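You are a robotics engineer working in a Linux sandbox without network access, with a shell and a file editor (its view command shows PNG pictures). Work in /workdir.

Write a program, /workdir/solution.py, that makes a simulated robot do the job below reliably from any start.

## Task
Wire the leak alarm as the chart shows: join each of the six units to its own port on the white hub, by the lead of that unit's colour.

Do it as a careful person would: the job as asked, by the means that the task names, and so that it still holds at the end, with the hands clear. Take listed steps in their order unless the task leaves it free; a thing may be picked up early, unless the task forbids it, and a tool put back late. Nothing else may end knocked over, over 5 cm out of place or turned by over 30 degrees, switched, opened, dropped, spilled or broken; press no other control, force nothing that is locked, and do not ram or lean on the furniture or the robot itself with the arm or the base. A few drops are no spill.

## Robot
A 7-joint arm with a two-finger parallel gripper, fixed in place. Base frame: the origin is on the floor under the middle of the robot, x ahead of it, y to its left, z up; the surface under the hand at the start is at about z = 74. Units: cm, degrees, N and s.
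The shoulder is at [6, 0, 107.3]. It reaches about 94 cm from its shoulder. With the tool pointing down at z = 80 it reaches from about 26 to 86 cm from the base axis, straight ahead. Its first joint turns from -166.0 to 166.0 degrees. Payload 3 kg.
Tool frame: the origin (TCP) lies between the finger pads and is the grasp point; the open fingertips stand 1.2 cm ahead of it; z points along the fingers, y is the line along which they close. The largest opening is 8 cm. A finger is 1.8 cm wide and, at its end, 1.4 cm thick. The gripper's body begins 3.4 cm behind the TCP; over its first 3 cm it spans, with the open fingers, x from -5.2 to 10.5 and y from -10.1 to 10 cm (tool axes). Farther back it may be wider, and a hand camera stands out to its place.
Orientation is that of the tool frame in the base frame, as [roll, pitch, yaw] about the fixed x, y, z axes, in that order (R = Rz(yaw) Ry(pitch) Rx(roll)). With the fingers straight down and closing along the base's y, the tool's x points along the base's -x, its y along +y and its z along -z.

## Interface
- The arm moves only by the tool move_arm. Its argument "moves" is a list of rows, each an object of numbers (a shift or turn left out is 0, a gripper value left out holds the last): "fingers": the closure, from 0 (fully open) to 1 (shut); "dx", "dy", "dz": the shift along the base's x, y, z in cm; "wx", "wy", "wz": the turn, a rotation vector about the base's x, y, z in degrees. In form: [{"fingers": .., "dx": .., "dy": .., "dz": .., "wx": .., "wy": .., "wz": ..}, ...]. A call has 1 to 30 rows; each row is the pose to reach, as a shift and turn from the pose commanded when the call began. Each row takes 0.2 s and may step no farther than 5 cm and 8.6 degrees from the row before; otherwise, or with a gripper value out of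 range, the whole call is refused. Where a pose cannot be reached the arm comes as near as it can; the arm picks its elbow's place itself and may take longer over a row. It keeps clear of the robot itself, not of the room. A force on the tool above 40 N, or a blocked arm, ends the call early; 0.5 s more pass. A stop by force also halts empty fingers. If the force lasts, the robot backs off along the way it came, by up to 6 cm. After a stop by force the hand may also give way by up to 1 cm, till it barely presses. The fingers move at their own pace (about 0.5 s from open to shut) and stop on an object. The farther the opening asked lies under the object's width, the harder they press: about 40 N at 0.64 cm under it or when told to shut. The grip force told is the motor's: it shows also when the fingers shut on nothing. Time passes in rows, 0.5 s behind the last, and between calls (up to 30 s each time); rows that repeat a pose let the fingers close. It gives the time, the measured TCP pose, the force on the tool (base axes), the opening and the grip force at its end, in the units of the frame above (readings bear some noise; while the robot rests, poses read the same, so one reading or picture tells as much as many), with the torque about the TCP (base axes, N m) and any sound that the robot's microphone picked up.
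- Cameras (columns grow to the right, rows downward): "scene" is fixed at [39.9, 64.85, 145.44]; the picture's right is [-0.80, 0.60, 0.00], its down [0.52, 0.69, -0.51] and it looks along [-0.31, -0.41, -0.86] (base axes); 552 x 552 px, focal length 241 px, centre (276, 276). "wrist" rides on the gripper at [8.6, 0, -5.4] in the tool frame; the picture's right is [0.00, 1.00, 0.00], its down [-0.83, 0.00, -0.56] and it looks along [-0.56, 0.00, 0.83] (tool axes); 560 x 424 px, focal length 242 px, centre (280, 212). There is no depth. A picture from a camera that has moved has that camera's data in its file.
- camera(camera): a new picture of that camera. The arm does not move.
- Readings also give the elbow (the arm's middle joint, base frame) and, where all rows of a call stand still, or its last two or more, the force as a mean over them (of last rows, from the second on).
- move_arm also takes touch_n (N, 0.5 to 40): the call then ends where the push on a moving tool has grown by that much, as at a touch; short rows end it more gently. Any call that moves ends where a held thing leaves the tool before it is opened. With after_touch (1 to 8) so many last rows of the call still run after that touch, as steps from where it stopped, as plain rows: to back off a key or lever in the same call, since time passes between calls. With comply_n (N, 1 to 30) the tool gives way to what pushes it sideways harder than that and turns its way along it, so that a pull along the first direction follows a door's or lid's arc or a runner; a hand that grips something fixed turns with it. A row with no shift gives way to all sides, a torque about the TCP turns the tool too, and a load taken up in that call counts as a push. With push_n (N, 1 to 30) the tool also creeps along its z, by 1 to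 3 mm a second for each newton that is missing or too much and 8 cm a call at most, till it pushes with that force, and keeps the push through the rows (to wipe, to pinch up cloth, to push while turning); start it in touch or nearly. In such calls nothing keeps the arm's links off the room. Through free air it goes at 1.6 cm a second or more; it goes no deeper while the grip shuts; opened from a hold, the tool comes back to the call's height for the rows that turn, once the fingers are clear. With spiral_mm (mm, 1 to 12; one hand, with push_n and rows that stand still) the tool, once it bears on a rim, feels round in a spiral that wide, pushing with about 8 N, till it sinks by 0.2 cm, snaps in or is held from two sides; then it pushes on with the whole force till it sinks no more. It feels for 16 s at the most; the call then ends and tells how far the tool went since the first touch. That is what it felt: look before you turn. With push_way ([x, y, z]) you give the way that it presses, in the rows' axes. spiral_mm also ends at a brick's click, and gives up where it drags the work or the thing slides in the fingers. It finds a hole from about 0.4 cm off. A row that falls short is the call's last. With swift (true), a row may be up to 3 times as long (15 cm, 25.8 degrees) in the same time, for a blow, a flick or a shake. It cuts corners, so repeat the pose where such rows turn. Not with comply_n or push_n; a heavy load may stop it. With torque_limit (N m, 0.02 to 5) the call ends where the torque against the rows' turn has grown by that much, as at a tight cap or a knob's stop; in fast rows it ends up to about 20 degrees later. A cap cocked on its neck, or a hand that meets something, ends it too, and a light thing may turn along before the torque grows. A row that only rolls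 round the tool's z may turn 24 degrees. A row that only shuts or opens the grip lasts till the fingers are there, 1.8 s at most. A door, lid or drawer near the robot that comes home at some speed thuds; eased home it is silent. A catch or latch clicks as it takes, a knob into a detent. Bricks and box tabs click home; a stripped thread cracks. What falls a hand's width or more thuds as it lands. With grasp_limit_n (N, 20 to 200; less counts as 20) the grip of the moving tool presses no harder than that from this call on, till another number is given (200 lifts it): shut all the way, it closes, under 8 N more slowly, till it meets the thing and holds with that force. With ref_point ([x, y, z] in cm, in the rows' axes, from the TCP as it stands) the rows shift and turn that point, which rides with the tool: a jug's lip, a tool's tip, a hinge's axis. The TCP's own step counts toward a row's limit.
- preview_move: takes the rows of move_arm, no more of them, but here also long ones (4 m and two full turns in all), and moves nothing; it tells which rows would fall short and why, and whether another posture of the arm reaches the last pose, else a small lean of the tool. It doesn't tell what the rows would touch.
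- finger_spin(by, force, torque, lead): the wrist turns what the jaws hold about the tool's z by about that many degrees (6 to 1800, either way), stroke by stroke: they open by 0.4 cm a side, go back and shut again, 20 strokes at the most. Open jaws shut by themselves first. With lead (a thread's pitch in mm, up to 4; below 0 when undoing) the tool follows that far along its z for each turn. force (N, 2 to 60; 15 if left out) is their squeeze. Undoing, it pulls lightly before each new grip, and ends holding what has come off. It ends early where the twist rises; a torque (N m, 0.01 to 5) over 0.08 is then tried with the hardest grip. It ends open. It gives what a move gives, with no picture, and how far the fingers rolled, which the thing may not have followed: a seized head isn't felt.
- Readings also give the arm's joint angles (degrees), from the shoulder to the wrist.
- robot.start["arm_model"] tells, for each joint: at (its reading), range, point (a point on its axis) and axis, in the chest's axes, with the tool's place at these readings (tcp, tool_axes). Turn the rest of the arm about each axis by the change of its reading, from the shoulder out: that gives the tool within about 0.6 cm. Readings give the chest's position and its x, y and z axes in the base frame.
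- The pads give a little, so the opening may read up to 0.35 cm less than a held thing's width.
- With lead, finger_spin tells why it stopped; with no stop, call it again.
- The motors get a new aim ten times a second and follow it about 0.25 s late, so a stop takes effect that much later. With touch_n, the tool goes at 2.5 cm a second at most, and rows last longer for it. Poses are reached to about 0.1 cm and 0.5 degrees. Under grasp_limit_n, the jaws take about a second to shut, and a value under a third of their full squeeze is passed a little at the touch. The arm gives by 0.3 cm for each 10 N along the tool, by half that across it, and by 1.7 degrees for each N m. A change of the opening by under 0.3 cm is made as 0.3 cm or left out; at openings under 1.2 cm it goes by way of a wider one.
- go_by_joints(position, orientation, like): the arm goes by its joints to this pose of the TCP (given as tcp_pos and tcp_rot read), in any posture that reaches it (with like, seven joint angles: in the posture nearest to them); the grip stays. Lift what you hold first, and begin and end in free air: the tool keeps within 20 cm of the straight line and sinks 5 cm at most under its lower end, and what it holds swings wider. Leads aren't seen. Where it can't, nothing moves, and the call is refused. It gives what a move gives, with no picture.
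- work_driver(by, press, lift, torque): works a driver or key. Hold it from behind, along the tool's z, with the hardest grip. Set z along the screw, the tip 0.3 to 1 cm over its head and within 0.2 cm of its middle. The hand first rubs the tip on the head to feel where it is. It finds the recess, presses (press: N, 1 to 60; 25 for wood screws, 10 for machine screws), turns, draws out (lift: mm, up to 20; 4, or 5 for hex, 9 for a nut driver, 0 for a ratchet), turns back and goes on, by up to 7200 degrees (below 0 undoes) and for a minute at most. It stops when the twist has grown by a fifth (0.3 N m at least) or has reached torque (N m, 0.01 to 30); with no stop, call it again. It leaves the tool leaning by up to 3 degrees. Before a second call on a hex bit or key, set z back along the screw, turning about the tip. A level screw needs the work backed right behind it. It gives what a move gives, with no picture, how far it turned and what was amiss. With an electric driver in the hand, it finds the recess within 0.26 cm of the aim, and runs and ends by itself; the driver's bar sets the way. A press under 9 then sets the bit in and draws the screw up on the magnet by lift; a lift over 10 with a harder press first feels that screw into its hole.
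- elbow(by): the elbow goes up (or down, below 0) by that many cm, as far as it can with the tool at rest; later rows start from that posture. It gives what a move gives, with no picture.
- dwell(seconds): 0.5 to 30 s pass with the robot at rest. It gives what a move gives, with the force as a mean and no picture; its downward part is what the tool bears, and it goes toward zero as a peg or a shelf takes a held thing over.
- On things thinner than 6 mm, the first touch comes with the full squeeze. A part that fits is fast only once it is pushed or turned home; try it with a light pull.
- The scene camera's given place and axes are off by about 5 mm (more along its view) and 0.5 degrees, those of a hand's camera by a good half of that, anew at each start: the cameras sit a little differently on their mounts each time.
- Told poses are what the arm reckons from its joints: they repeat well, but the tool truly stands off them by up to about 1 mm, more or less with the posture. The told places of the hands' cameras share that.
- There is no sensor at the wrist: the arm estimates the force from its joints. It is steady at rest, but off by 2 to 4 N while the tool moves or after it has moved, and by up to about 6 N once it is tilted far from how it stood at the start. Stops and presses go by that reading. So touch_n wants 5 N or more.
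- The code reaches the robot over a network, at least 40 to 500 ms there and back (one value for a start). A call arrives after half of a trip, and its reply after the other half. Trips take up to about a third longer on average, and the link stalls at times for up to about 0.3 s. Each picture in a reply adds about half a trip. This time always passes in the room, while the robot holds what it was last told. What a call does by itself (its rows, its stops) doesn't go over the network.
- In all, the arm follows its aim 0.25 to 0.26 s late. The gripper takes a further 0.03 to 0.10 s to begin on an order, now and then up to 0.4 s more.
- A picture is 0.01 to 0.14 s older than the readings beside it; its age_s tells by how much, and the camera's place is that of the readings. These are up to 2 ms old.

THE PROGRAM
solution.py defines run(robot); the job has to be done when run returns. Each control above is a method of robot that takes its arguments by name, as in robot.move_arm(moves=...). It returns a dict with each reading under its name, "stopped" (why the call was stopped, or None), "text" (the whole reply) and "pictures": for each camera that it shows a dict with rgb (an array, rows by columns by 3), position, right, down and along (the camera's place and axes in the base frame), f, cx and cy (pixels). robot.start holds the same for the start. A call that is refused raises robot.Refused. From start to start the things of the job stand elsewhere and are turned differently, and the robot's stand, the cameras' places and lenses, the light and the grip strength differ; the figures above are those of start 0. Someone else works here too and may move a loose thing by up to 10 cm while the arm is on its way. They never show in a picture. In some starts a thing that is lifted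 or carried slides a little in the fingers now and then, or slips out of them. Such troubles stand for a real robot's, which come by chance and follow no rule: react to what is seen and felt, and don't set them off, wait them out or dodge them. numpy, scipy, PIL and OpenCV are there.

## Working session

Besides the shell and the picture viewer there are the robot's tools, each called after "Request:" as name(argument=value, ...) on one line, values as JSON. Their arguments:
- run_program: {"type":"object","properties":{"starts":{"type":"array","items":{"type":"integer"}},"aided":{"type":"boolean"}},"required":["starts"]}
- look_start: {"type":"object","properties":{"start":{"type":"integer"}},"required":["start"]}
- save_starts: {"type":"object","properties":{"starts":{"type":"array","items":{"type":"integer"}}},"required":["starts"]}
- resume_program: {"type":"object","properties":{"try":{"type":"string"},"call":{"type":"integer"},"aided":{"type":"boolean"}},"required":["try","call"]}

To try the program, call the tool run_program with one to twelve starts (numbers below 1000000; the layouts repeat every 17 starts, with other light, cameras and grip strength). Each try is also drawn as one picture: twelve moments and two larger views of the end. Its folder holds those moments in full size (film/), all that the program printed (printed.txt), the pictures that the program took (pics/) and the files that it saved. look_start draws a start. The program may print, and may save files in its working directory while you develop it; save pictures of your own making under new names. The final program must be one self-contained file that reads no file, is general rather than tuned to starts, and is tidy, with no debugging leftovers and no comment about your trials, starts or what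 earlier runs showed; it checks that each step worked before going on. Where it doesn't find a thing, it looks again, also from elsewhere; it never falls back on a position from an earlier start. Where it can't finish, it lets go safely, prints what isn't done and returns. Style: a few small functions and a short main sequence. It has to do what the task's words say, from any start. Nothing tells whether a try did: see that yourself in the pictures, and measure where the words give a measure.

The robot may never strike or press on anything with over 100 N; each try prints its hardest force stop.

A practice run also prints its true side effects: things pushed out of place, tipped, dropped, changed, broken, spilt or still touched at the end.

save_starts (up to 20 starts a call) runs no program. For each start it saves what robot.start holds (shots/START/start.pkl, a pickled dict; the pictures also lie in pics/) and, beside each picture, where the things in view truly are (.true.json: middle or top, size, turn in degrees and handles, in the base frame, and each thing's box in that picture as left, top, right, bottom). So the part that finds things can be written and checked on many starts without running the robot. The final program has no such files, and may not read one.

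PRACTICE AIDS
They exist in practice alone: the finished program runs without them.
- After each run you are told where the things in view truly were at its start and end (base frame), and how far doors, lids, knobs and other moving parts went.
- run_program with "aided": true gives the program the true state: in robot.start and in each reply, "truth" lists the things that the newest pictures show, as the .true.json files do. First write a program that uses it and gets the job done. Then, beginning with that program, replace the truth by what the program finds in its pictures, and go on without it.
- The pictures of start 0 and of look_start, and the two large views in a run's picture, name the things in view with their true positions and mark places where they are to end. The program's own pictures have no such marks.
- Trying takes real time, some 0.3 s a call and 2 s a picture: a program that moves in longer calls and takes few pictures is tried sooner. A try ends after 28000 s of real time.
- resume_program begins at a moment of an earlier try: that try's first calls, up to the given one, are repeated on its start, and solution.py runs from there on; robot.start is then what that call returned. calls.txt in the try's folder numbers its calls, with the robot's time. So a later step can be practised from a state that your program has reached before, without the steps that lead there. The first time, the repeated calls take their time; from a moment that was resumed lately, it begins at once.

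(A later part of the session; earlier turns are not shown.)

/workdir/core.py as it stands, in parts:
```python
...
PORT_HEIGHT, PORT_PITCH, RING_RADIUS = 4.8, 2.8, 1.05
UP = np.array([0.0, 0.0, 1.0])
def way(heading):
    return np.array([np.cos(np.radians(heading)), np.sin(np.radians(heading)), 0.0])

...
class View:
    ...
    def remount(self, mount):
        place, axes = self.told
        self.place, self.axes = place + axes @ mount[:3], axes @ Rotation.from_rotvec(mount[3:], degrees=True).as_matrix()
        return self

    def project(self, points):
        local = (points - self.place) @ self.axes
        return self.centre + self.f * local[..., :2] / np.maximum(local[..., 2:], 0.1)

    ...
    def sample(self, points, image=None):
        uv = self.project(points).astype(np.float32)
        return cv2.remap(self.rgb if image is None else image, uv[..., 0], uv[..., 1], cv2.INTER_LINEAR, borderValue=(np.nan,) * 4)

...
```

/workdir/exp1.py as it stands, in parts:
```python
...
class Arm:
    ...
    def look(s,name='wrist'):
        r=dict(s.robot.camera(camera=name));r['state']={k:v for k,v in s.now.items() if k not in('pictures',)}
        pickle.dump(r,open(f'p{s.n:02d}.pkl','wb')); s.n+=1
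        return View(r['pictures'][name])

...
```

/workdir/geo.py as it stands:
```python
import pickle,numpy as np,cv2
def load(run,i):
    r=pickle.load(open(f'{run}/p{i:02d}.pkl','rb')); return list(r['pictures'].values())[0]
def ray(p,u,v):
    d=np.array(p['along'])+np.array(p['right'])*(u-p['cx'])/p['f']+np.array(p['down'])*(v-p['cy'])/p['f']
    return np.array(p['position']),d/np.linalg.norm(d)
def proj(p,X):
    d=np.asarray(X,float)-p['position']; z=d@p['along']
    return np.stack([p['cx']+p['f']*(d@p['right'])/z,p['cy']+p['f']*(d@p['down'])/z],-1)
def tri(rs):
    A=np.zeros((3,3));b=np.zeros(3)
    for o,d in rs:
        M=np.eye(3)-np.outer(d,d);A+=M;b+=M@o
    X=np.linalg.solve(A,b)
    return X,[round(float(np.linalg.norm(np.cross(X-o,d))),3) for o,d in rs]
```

Request:
run_program(starts=[0,18,2,20,4,22,6,24,8])

```text
start 0: the program ran to its end; ended at 29 s after 20 calls; force stops 0; side effects: none; picture: runs/007_start0/film.png
truly, at the start (base frame, cm): blue lead middle [33.4, 37.2, 74.5]; blue plug middle [38.7, 49.3, 74.6], turned -37.0 degrees; blue plug middle [42.4, 47.0, 74.6], turned -39.0 degrees; green lead middle [17.6, 42.3, 74.2]; green plug middle [26.3, 52.2, 74.6], turned -47.0 degrees; green plug middle [29.0, 48.9, 74.6], turned -45.0 degrees; yellow lead middle [60.7, 6.9, 74.2]; yellow plug middle [62.9, 20.0, 74.6], turned -19.0 degrees; yellow plug middle [67.1, 18.5, 74.6], turned -19.0 degrees; red lead middle [37.6, 36.5, 74.3]; red plug middle [48.3, 44.1, 74.6], turned -60.0 degrees; red plug middle [49.8, 40.1, 74.6], turned -61.0 degrees; purple lead middle [23.9, 50.3, 74.2]; purple plug middle [30.8, 60.8, 74.6], turned -49.0 degrees; purple plug middle [34.5, 58.3, 74.6], turned -42.0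 degrees; black lead middle [44.9, 23.7, 74.2]
truly, at the end (base frame, cm): blue lead middle [33.4, 37.2, 74.5]; blue plug middle [38.7, 49.3, 74.6], turned -37.0 degrees; blue plug middle [42.4, 47.0, 74.6], turned -39.0 degrees; green lead middle [17.6, 42.3, 74.2]; green plug middle [26.3, 52.2, 74.6], turned -47.0 degrees; green plug middle [29.0, 48.9, 74.6], turned -45.0 degrees; yellow lead middle [60.7, 6.9, 74.2]; yellow plug middle [62.9, 20.0, 74.6], turned -19.0 degrees; yellow plug middle [67.1, 18.5, 74.6], turned -19.0 degrees; red lead middle [37.6, 36.5, 74.3]; red plug middle [48.3, 44.1, 74.6], turned -60.0 degrees; red plug middle [49.8, 40.1, 74.6], turned -61.0 degrees; purple lead middle [23.9, 50.3, 74.2]; purple plug middle [30.8, 60.8, 74.6], turned -49.0 degrees; purple plug middle [34.5, 58.3, 74.6], turned -42.0 degrees; black lead middle [44.9, 23.7, 74.2]

start 18: the program ran to its end; ended at 42 s after 26 calls; force stops 0; side effects: none; picture: runs/007_start18/film.png
truly, at the start (base frame, cm): blue lead middle [34.0, 42.8, 74.2]; blue plug middle [41.7, 53.7, 74.6], turned -45.0 degrees; blue plug middle [44.8, 50.6, 74.6], turned -45.0 degrees; green lead middle [12.1, 55.0, 74.4]; green plug middle [12.7, 68.3, 74.6], turned -16.0 degrees; green plug middle [16.8, 67.3, 74.6], turned -11.0 degrees; yellow lead middle [56.6, 12.6, 74.2]; yellow plug middle [57.3, 25.9, 74.6], turned -13.0 degrees; yellow plug middle [61.6, 24.9, 74.6], turned -13.0 degrees; red lead middle [39.8, 28.7, 74.2]; red plug middle [45.2, 40.6, 74.6], turned -34.0 degrees; red plug middle [48.9, 38.1, 74.6], turned -34.0 degrees; purple lead middle [13.1, 53.5, 74.4]; purple plug middle [23.6, 60.5, 74.6], turned -72.0 degrees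; purple plug middle [26.2, 56.5, 74.6], turned -69.0 degrees; black lead middle [48.7, 24.3, 74.2]
truly, at the end (base frame, cm): blue lead middle [34.0, 42.8, 74.2]; blue plug middle [41.7, 53.7, 74.6], turned -45.0 degrees; blue plug middle [44.8, 50.6, 74.6], turned -45.0 degrees; green lead middle [12.1, 55.0, 74.4]; green plug middle [12.7, 68.3, 74.6], turned -16.0 degrees; green plug middle [16.8, 67.3, 74.6], turned -11.0 degrees; red lead middle [39.8, 28.7, 74.2]; red plug middle [45.2, 40.6, 74.6], turned -34.0 degrees; purple lead middle [13.1, 53.5, 74.4]; purple plug middle [23.6, 60.5, 74.6], turned -72.0 degrees; purple plug middle [26.2, 56.5, 74.6], turned -69.0 degrees

start 2: the program ran to its end; ended at 25 s after 20 calls; force stops 0; side effects: none; picture: runs/007_start2/film.png
truly, at the start (base frame, cm): blue lead middle [23.3, 38.5, 74.4]; blue plug middle [33.8, 46.4, 74.7], turned -63.0 degrees; blue plug middle [36.0, 42.4, 74.6], turned -61.0 degrees; green lead middle [10.4, 55.3, 74.2]; green plug middle [20.0, 64.4, 74.6], turned -56.0 degrees; green plug middle [22.5, 60.8, 74.6], turned -56.0 degrees; yellow lead middle [56.8, 7.1, 74.2]; yellow plug middle [56.2, 20.3, 74.6], turned -7.0 degrees; yellow plug middle [60.5, 19.8, 74.6], turned -7.0 degrees; red lead middle [40.5, 26.3, 74.2]; red plug middle [47.3, 36.1, 74.6], turned -26.0 degrees; red plug middle [51.2, 34.2, 74.6], turned -26.0 degrees; purple lead middle [26.8, 39.3, 74.3]; purple plug middle [26.7, 52.3, 74.6], turned -11.0 degrees; purple plug middle [31.1, 51.7, 74.6], turned -9.0 degrees; black lead middle [38.2, 18.6, 74.2]
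truly, at the end (base frame, cm): blue lead middle [23.3, 38.5, 74.4]; blue plug middle [33.8, 46.4, 74.7], turned -63.0 degrees; blue plug middle [36.0, 42.4, 74.6], turned -61.0 degrees; green lead middle [10.4, 55.3, 74.2]; green plug middle [20.0, 64.4, 74.6], turned -56.0 degrees; green plug middle [22.5, 60.8, 74.6], turned -56.0 degrees; yellow lead middle [56.8, 7.1, 74.2]; red lead middle [40.5, 26.3, 74.2]; red plug middle [47.3, 36.1, 74.6], turned -26.0 degrees; red plug middle [51.2, 34.2, 74.6], turned -26.0 degrees; purple lead middle [26.8, 39.3, 74.3]; purple plug middle [26.7, 52.3, 74.6], turned -11.0 degrees; purple plug middle [31.1, 51.7, 74.6], turned -9.0 degrees; black lead middle [38.2, 18.6, 74.2]

start 20: the program ran to its end; ended at 30 s after 20 calls; force stops 0; side effects: none; picture: runs/007_start20/film.png
truly, at the start (base frame, cm): blue lead middle [34.8, 40.1, 74.6]; blue plug middle [47.4, 43.5, 74.6], turned -85.0 degrees; blue plug middle [47.8, 39.2, 74.6], turned -85.0 degrees; green lead middle [23.8, 43.4, 74.2]; green plug middle [26.3, 56.4, 74.6], turned -21.0 degrees; green plug middle [30.4, 54.8, 74.6], turned -21.0 degrees; yellow lead middle [68.3, 6.5, 74.2]; yellow plug middle [76.1, 17.2, 74.6], turned -45.0 degrees; yellow plug middle [79.2, 14.1, 74.6], turned -45.0 degrees; red lead middle [47.0, 26.2, 74.2]; red plug middle [55.8, 35.9, 74.6], turned -52.0 degrees; red plug middle [58.5, 32.4, 74.6], turned -52.0 degrees; purple lead middle [31.5, 31.2, 74.2]; purple plug middle [32.6, 44.2, 74.6], turned -14.0 degrees; purple plug middle [36.9, 43.1, 74.6], turned -14.0 degrees; black lead middle [56.5, 14.1, 74.2]
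truly, at the end (base frame, cm): blue lead middle [34.8, 40.1, 74.6]; blue plug middle [47.4, 43.5, 74.6], turned -85.0 degrees; blue plug middle [47.8, 39.2, 74.6], turned -85.0 degrees; green lead middle [23.8, 43.4, 74.2]; green plug middle [26.3, 56.4, 74.6], turned -21.0 degrees; green plug middle [30.4, 54.8, 74.6], turned -21.0 degrees; yellow lead middle [68.3, 6.5, 74.2]; yellow plug middle [76.1, 17.2, 74.6], turned -45.0 degrees; yellow plug middle [79.2, 14.1, 74.6], turned -45.0 degrees; red lead middle [47.0, 26.2, 74.2]; red plug middle [55.8, 35.9, 74.6], turned -52.0 degrees; red plug middle [58.5, 32.4, 74.6], turned -52.0 degrees; purple lead middle [31.5, 31.2, 74.2]; purple plug middle [32.6, 44.2, 74.6], turned -14.0 degrees; purple plug middle [36.9, 43.1, 74.6], turned -14.0 degrees; black lead middle [56.5, 14.1, 74.2]

start 4: the program ran to its end; ended at 25 s after 20 calls; force stops 0; side effects: none; picture: runs/007_start4/film.png
truly, at the start (base frame, cm): blue lead middle [24.4, 44.6, 74.6]; blue plug middle [34.8, 52.7, 74.6], turned -64.0 degrees; blue plug middle [36.8, 48.7, 74.6], turned -64.0 degrees; green lead middle [7.3, 49.8, 74.1]; green plug middle [15.0, 60.5, 74.6], turned -45.0 degrees; green plug middle [18.1, 57.4, 74.6], turned -45.0 degrees; yellow lead middle [48.2, 9.5, 74.1]; yellow plug middle [57.8, 18.6, 74.6], turned -56.0 degrees; yellow plug middle [60.2, 15.0, 74.6], turned -56.0 degrees; red lead middle [39.0, 35.4, 74.2]; red plug middle [51.1, 40.3, 74.6], turned -77.0 degrees; red plug middle [52.0, 36.0, 74.6], turned -77.0 degrees; purple lead middle [19.3, 37.4, 74.1]; purple plug middle [25.7, 48.8, 74.6], turned -39.0 degrees; purple plug middle [29.1, 46.0, 74.6], turned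 -39.0 degrees; black lead middle [51.2, 21.5, 74.2]
truly, at the end (base frame, cm): blue lead middle [24.4, 44.6, 74.6]; blue plug middle [34.8, 52.7, 74.6], turned -64.0 degrees; blue plug middle [36.8, 48.7, 74.6], turned -64.0 degrees; green lead middle [7.3, 49.8, 74.1]; green plug middle [15.0, 60.5, 74.6], turned -45.0 degrees; green plug middle [18.1, 57.4, 74.6], turned -45.0 degrees; yellow lead middle [48.2, 9.5, 74.1]; yellow plug middle [57.8, 18.6, 74.6], turned -56.0 degrees; yellow plug middle [60.2, 15.0, 74.6], turned -56.0 degrees; red lead middle [39.0, 35.4, 74.2]; red plug middle [51.1, 40.3, 74.6], turned -77.0 degrees; red plug middle [52.0, 36.0, 74.6], turned -77.0 degrees; purple lead middle [19.3, 37.4, 74.1]; purple plug middle [25.7, 48.8, 74.6], turned -39.0 degrees; purple plug middle [29.1, 46.0, 74.6], turned -39.0 degrees; black lead middle [51.2, 21.5, 74.2]

start 22: the program ran to its end; ended at 32 s after 24 calls; force stops 0; side effects: none; picture: runs/007_start22/film.png
truly, at the start (base frame, cm): blue lead middle [40.8, 27.8, 74.2]; blue plug middle [50.7, 36.6, 74.6], turned -57.0 degrees; blue plug middle [53.1, 32.9, 74.6], turned -57.0 degrees; green lead middle [28.4, 35.1, 74.2]; green plug middle [28.0, 48.3, 74.6], turned -9.0 degrees; green plug middle [32.4, 47.8, 74.6], turned -8.0 degrees; yellow lead middle [64.1, -8.1, 74.2]; yellow plug middle [64.9, 5.2, 74.6], turned -13.0 degrees; yellow plug middle [69.2, 4.2, 74.6], turned -13.0 degrees; red lead middle [48.4, 14.4, 74.2]; red plug middle [53.3, 26.4, 74.6], turned -31.0 degrees; red plug middle [57.0, 24.2, 74.6], turned -32.0 degrees; purple lead middle [28.1, 26.3, 74.3]; purple plug middle [32.0, 38.1, 74.6], turned -27.0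 degrees; purple plug middle [36.2, 37.2, 74.6], turned -29.0 degrees; black lead middle [59.1, 10.4, 74.2]
truly, at the end (base frame, cm): blue lead middle [40.8, 27.8, 74.2]; blue plug middle [50.7, 36.6, 74.6], turned -57.0 degrees; blue plug middle [53.1, 32.9, 74.6], turned -57.0 degrees; green lead middle [28.4, 35.1, 74.2]; green plug middle [28.0, 48.3, 74.6], turned -9.0 degrees; green plug middle [32.4, 47.8, 74.6], turned -8.0 degrees; yellow lead middle [64.1, -8.1, 74.2]; yellow plug middle [64.9, 5.2, 74.6], turned -13.0 degrees; yellow plug middle [69.2, 4.2, 74.6], turned -13.0 degrees; red lead middle [48.4, 14.4, 74.2]; red plug middle [53.3, 26.4, 74.6], turned -31.0 degrees; red plug middle [57.0, 24.2, 74.6], turned -32.0 degrees; purple lead middle [28.1, 26.3, 74.3]; purple plug middle [32.0, 38.1, 74.6], turned -27.0 degrees; purple plug middle [36.2, 37.2, 74.6], turned -29.0 degrees; black lead middle [59.1, 10.4, 74.2]

start 6: the program ran to its end; ended at 25 s after 22 calls; force stops 0; side effects: none; picture: runs/007_start6/film.png
truly, at the start (base frame, cm): blue lead middle [25.8, 51.7, 74.3]; yellow lead middle [55.5, 14.8, 74.2]; yellow plug middle [58.2, 27.8, 74.6], turned -21.0 degrees; yellow plug middle [62.3, 26.2, 74.6], turned -21.0 degrees; red lead middle [40.9, 39.0, 74.2]; red plug middle [43.9, 51.6, 74.6], turned -23.0 degrees; red plug middle [48.0, 49.9, 74.6], turned -23.0 degrees; black lead middle [50.9, 27.2, 74.2]; black plug middle [55.1, 39.5, 74.6], turned -29.0 degrees; black plug middle [58.9, 37.4, 74.6], turned -29.0 degrees
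truly, at the end (base frame, cm): blue lead middle [25.8, 51.7, 74.3]; blue plug middle [37.5, 57.8, 74.6], turned -68.0 degrees; blue plug middle [39.1, 53.6, 74.6], turned -73.0 degrees; green lead middle [22.1, 61.2, 74.3]; green plug middle [22.9, 74.5, 74.6], turned -14.0 degrees; green plug middle [27.1, 73.3, 74.6], turned -13.0 degrees; yellow lead middle [55.5, 14.8, 74.2]; red lead middle [40.9, 39.0, 74.2]; red plug middle [43.9, 51.6, 74.6], turned -23.0 degrees; red plug middle [48.0, 49.9, 74.6], turned -23.0 degrees; purple lead middle [17.0, 56.7, 74.4]; purple plug middle [29.0, 61.6, 74.7], turned -70.0 degrees; purple plug middle [30.1, 57.2, 74.6], turned -76.0 degrees; black lead middle [50.9, 27.2, 74.2]

start 24: the program ran to its end; ended at 25 s after 20 calls; force stops 0; side effects: none; picture: runs/007_start24/film.png
truly, at the start (base frame, cm): blue lead middle [45.4, 12.9, 74.2]; blue plug middle [58.7, 11.9, 74.6], turned -104.0 degrees; blue plug middle [57.6, 7.6, 74.6], turned -104.0 degrees; green lead middle [38.8, 32.8, 74.3]; green plug middle [52.1, 32.1, 74.6], turned -102.0 degrees; green plug middle [50.9, 27.4, 74.6], turned -106.0 degrees; yellow lead middle [40.2, -28.3, 74.2]; yellow plug middle [53.4, -27.8, 74.6], turned -97.0 degrees; yellow plug middle [52.8, -32.2, 74.6], turned -98.0 degrees; red lead middle [49.2, 0.1, 74.2]; red plug middle [62.2, 0.4, 74.6], turned -98.0 degrees; red plug middle [61.5, -4.0, 74.6], turned -98.0 degrees; purple lead middle [48.2, 27.7, 74.2]; purple plug middle [60.8, 24.5, 74.6], turned -114.0 degrees; purple plug middle [59.0, 20.4, 74.6], turned -114.0 degrees; black lead middle [44.1, -12.1, 74.2]
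truly, at the end (base frame, cm): blue lead middle [45.4, 12.9, 74.2]; blue plug middle [58.7, 11.9, 74.6], turned -104.0 degrees; blue plug middle [57.6, 7.6, 74.6], turned -104.0 degrees; green lead middle [38.8, 32.8, 74.3]; green plug middle [52.1, 32.1, 74.6], turned -102.0 degrees; green plug middle [50.9, 27.4, 74.6], turned -106.0 degrees; yellow lead middle [40.2, -28.3, 74.2]; red lead middle [49.2, 0.1, 74.2]; red plug middle [62.2, 0.4, 74.6], turned -98.0 degrees; red plug middle [61.5, -4.0, 74.6], turned -98.0 degrees; purple lead middle [48.2, 27.7, 74.2]; purple plug middle [60.8, 24.5, 74.6], turned -114.0 degrees; purple plug middle [59.0, 20.4, 74.6], turned -114.0 degrees; black lead middle [44.1, -12.1, 74.2]

start 8: the program ran to its end; ended at 23 s after 20 calls; force stops 0; side effects: none; picture: runs/007_start8/film.png
truly, at the start (base frame, cm): blue lead middle [24.9, 43.2, 74.2]; blue plug middle [32.2, 54.3, 74.6], turned -43.0 degrees; blue plug middle [35.4, 51.3, 74.6], turned -43.0 degrees; green lead middle [3.9, 70.7, 74.2]; yellow lead middle [62.4, 15.7, 74.2]; yellow plug middle [61.6, 28.9, 74.6], turned -6.0 degrees; yellow plug middle [66.0, 28.4, 74.6], turned -6.0 degrees; red lead middle [34.8, 33.6, 74.2]; red plug middle [40.2, 45.4, 74.6], turned -34.0 degrees; red plug middle [43.9, 42.9, 74.6], turned -34.0 degrees; purple lead middle [15.1, 49.3, 74.2]; purple plug middle [23.4, 59.4, 74.6], turned -49.0 degrees; purple plug middle [26.2, 56.0, 74.6], turned -49.0 degrees; black lead middle [44.0, 22.5, 74.2]; black plug middle [44.3, 35.5, 74.6], turned -11.0 degrees; black plug middle [48.6, 34.7, 74.6], turned -11.0 degrees
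truly, at the end (base frame, cm): blue lead middle [24.9, 43.2, 74.2]; blue plug middle [32.2, 54.3, 74.6], turned -43.0 degrees; blue plug middle [35.4, 51.3, 74.6], turned -43.0 degrees; green lead middle [3.9, 70.7, 74.2]; green plug middle [16.0, 75.9, 74.6], turned -76.0 degrees; green plug middle [17.1, 71.7, 74.6], turned -76.0 degrees; yellow lead middle [62.4, 15.7, 74.2]; red lead middle [34.8, 33.6, 74.2]; red plug middle [40.2, 45.4, 74.6], turned -34.0 degrees; red plug middle [43.9, 42.9, 74.6], turned -34.0 degrees; purple lead middle [15.1, 49.3, 74.2]; purple plug middle [23.4, 59.4, 74.6], turned -49.0 degrees; purple plug middle [26.2, 56.0, 74.6], turned -49.0 degrees; black lead middle [44.0, 22.5, 74.2]
```

```bash
cd /workdir; cat runs/007_*/printed.txt; cat > dat.py <<'E'
import pickle,glob,numpy as np,cv2
from core import *
def survey(run):
    c,h,n=pickle.load(open(f'{run}/hub.pkl','rb'))
    V=[View(pickle.load(open(f'{run}/p{i:02d}.pkl','rb'))['pictures']['wrist']) for i in range(n,n+10)]
    return c,h,V
def grid(c,h,xs,ys,z):
    X,Y=np.meshgrid(xs,ys,indexing='ij')
    return c+X[...,None]*way(h)+Y[...,None]*way(h+90)+z*UP
def u8(im): return np.nan_to_num(im*150).clip(0,255).astype(np.uint8)[:,:,::-1]
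E
python3 - <<'E'
from dat import *
ims=[]
for run in sorted(glob.glob('runs/007_*')):
    c,h,V=survey(run)
    print(run,(c-[6,0,0])@way(h),(c-[6,0,0])@way(h+90))
    G=grid(c,h,np.arange(5,-45,-.17),np.arange(70,-70,-.17),74.2)
    Y=(G-c)@way(h+90)
    im=np.where((Y>16)[...,None],V[9].sample(G),np.where((Y<-16)[...,None],V[8].sample(G),V[0].sample(G)))
    im=u8(im).copy();cv2.putText(im,run[9:],(5,20),0,.7,(255,0,255),2)
    ims.append(im)
ims.append(cv2.resize(u8(View(pickle.load(open('runs/007_start18/p00.pkl','rb'))['pictures']['wrist']).rgb)[100:300],ims[0].shape[1::-1]))
cv2.imwrite('v/a.png',np.vstack([np.hstack(ims[i:i+2]) for i in range(0,10,2)]))
E
```

```text
runs/007_start0 67.29953110716424 -1.3843038757467898
runs/007_start18 67.51359787795971 9.661266596384655
runs/007_start2 61.5854496854047 4.3910964635054475
runs/007_start20 67.566823269172 -6.107984238500358
runs/007_start22 62.33102509827168 -11.601987975961283
runs/007_start24 60.845589363775915 -0.18016509090100297
runs/007_start4 67.24527048899358 4.560820875246394
runs/007_start6 72.48998445535948 6.330829229078631
runs/007_start8 66.98310447965073 13.849495034247097
```

View /workdir/v/a.png

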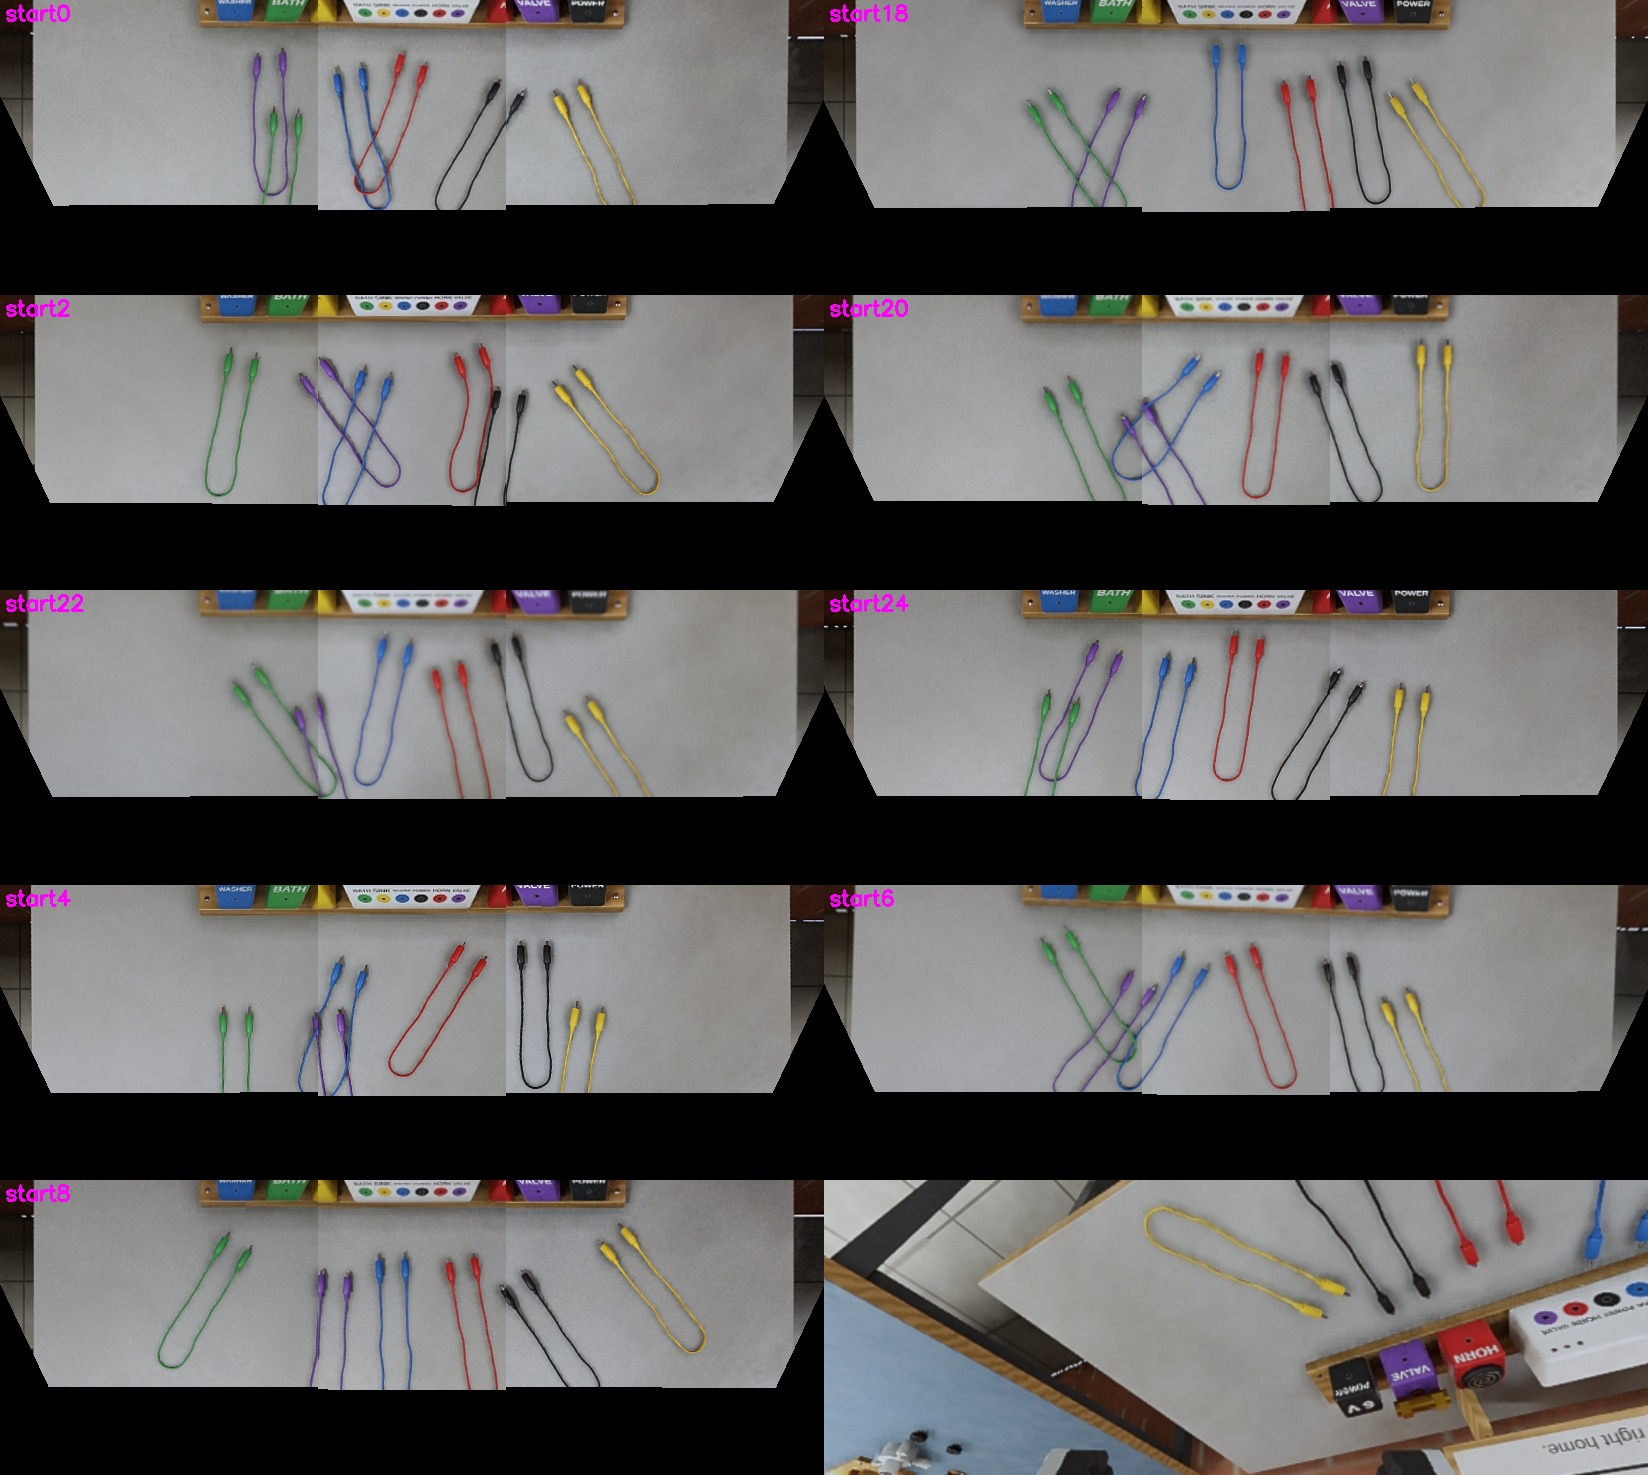

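```bash
cd /workdir; cat >> core.py <<'E'

def face_grid(middle, heading, half_width, half_height, step=0.04):
    across, up = np.meshgrid(np.arange(-half_width, half_width + step / 2, step), np.arange(-half_height, half_height + step / 2, step))
    return middle + across[..., None] * way(heading + 90) + up[..., None] * UP

def ring_pixel(view, middle, heading):
    """Pixel of the middle of the coloured ring that lies near this point, or None."""
    for _ in range(4):
        grid = face_grid(middle, heading, 1.4, 1.4)
        pale = view.sample(grid).min(axis=2)
        radius = np.linalg.norm(grid - middle, axis=2)
        if np.isnan(pale).any() or view.project(grid)[..., 1].max() > 272:
            return None
        white, dark = np.percentile(pale[radius > 1.2], 70), np.median(pale[radius < 0.8])
        ink = np.clip(2 * (white - pale) / (white - dark) - 0.5, 0, 1) * (radius < 1.35)
        ink[radius < 0.5] = 1
        middle = np.tensordot(ink, grid, 2) / ink.sum()
    return view.project(middle) if abs(ink.sum() * 0.04**2 / (np.pi * RING_RADIUS**2) - 1) < 0.25 else None

def fit_hub(views, middle, heading):
    """Fit the hub's place together with the error of the camera's mount."""
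    offsets = (2.5 - np.arange(6)) * PORT_PITCH
    x = np.r_[middle, heading, np.zeros(6)]
    def port(x, offset):
        return x[:3] + offset * way(x[3] + 90)
    for _ in range(3):
        seen = [(v, o, ring_pixel(v.remount(x[4:]), port(x, o), x[3])) for v in views for o in offsets]
        seen = [s for s in seen if s[2] is not None]
        def misfit(x):
            return np.concatenate([v.remount(x[4:]).project(port(x, o)) - pixel for v, o, pixel in seen] + [x[4:] / 0.3 * 0.5])
        fit = least_squares(misfit, x, loss="soft_l1")
        x = fit.x
    print(len(seen), np.std(fit.fun[:-6]).round(2),end=' ')
    return x[:3], x[3], x[4:]
E
python3 - <<'E'
from dat import *
np.set_printoptions(precision=2,suppress=True)
ims=[]
for run in sorted(glob.glob('runs/007_*')):
    c,h,V=survey(run)
    print(run,end=' ')
    m,h,mount=fit_hub(V[:8],c+78.8*UP,h);print(m,round(h,2),mount)
    pickle.dump((m,h,mount),open(run+'/fit.pkl','wb'))
    for v in V:v.remount(mount)
    ims.append(np.hstack([u8(V[k].sample(face_grid(m+s*way(h+90),h,11.5,1.5,.03)))[::-1,::-1] for k,s in((3,22.5),(5,-22.5))]))
cv2.imwrite('v/a.png',np.vstack(ims))
E
```

```text
runs/007_start0 28 0.12 [54.21 46.95 78.88] 45.03 [ 0.09  0.07 -0.7   0.21 -0.01 -0.29]
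runs/007_start18 27 0.06 [46.98 54.07 78.89] 45.01 [-0.17 -0.11 -0.27 -0.01 -0.38  0.01]
runs/007_start2 28 0.13 [46.99 46.98 78.84] 44.96 [ 0.23  0.12 -0.26 -0.09  0.22 -0.16]
runs/007_start20 25 0.14 [57.64 43.64 78.94] 45.09 [ 0.22 -0.22 -0.03  0.05  0.22 -0.31]
runs/007_start22 26 0.23 [57.79 36.16 78.87] 44.77 [ 0.19  0.05  0.55  0.23 -0.09  0.37]
runs/007_start24 26 0.15 [66.43 -0.13 78.83] -0.08 [-0.18 -0.28  0.08 -0.11  0.07  0.01]
runs/007_start4 27 0.1 [50.3  50.58 78.82] 45.08 [ 0.31 -0.26 -0.22 -0.15 -0.03 -0.32]
runs/007_start6 26 0.14 [50.57 57.75 78.85] 45.01 [ 0.21  0.04 -0.05  0.19  0.1   0.1 ]
runs/007_start8 27 0.08 [43.54 57.63 78.89] 45.1 [ 0.1   0.04 -0.26 -0.09  0.24  0.13]
```

View /workdir/v/a.png

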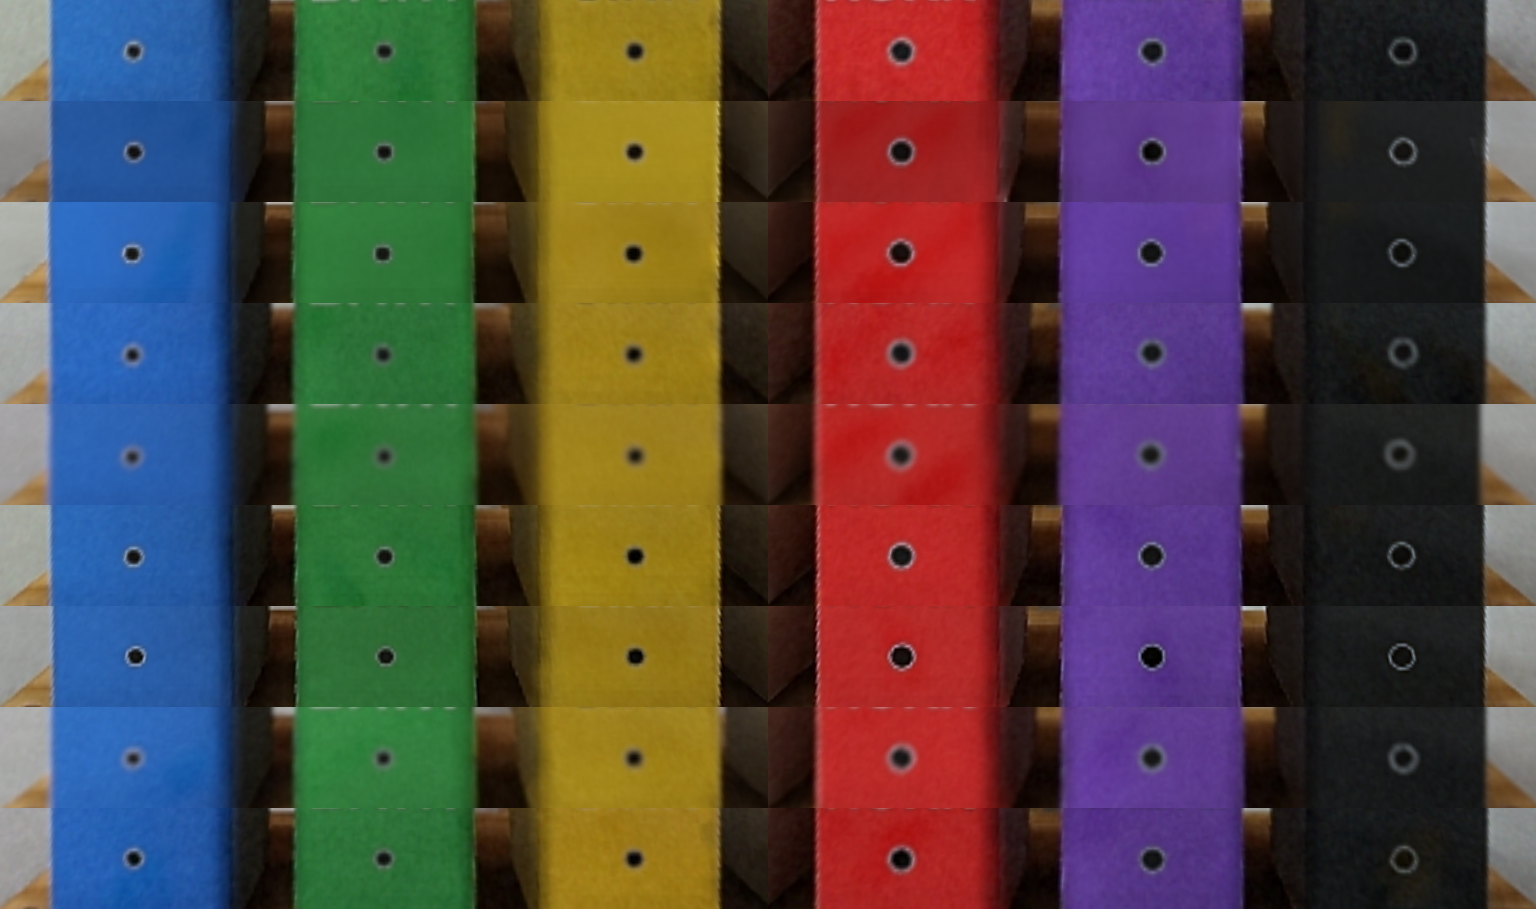

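```bash
cd /workdir
python3 - <<'E'
from dat import *
np.set_printoptions(precision=2,suppress=True)
m,h,mount=pickle.load(open('runs/007_start0/fit.pkl','rb'))
L=lambda run,i:View(pickle.load(open(f'runs/{run}/p{i:02d}.pkl','rb'))['pictures']['wrist']).remount(mount)
ims=[]
for v,P,hd in((L('003_start0',0),[48.3,44.1,0],30),(L('004_start0',0),[48.3,44.1,0],30),(L('004_start0',0),[42.4,47,0],51),(L('002_start0',7),[38.7,49.3,0],53)):
    print(((v.place-P)@np.array([way(hd),way(hd+90),UP]).T))
    im=u8(v.sample(grid(np.array(P),hd,np.arange(4,-4,-.02),np.arange(2,-2,-.02),74.6))).copy()
    for k in range(9): cv2.line(im,(0,k*50),(30 if k!=4 else 60,k*50),(255,0,255))
    for k in range(5): cv2.line(im,(k*50,0),(k*50,20),(255,0,255))
    ims.append(im)
top=np.hstack(ims)
# side rectification of the scene picture (start 16) in the plane y=+? and wrist views of chart
c,h,V=survey('runs/007_start0')
for v in V:v.remount(mount)
b=cv2.resize(u8(V[7].rgb),(528,400));a=cv2.resize(u8(V[0].rgb),(528,400))
cv2.imwrite('v/a.png',np.hstack([top,b]))
# chart corners from scene cameras of different starts, in board frame
from geo import ray,tri
hubs={16:([47,47,0],45),15:([57.6,43.5,0],45),12:([47,54.1,0],45),8:([43.5,57.6,0],45),10:([50.5,43.5,0],45),7:([66.5,0,0],0),3:([57.6,43.5,0],45)}
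def br(s,u,v):
    p=pickle.load(open(f'shots/{s}/start.pkl','rb'))['pictures']['scene'];o,d=ray(p,u,v);c,h=hubs[s];M=np.array([way(h),way(h+90),UP]);return M@(o-c),M@d
print('top-left',tri([br(12,55,163),br(15,14,210),br(7,28,168),br(8,297,175),br(10,320,140)]))
print('bot-left',tri([br(12,183,268),br(15,140,315),br(7,118,270),br(16,90,394)]))
print('top-right',tri([br(12,207,79),br(15,153,147),br(7,148,128),br(8,387,185),br(10,412,163)]))
print('bot-right',tri([br(12,250,177),br(15,202,233),br(8,362,254),br(10,383,233),br(16,118,242)]))
E
```

```text
[-5.08 -3.61 82.66]
[-3.48  0.2  89.85]
[-1.72 -4.97 89.85]
[-6.57 -7.28 86.18]
top-left (array([ 20.51,  22.4 , 112.84]), [0.648, 1.019, 0.156, 0.702, 1.479])
bot-left (array([11.55, 21.55, 86.53]), [0.381, 1.143, 0.606, 0.944])
top-right (array([ 21.53, -22.25, 112.81]), [0.383, 1.04, 0.908, 0.742, 0.935])
bot-right (array([ 12.39, -22.12,  86.15]), [1.063, 2.499, 1.928, 0.648, 0.521])
```

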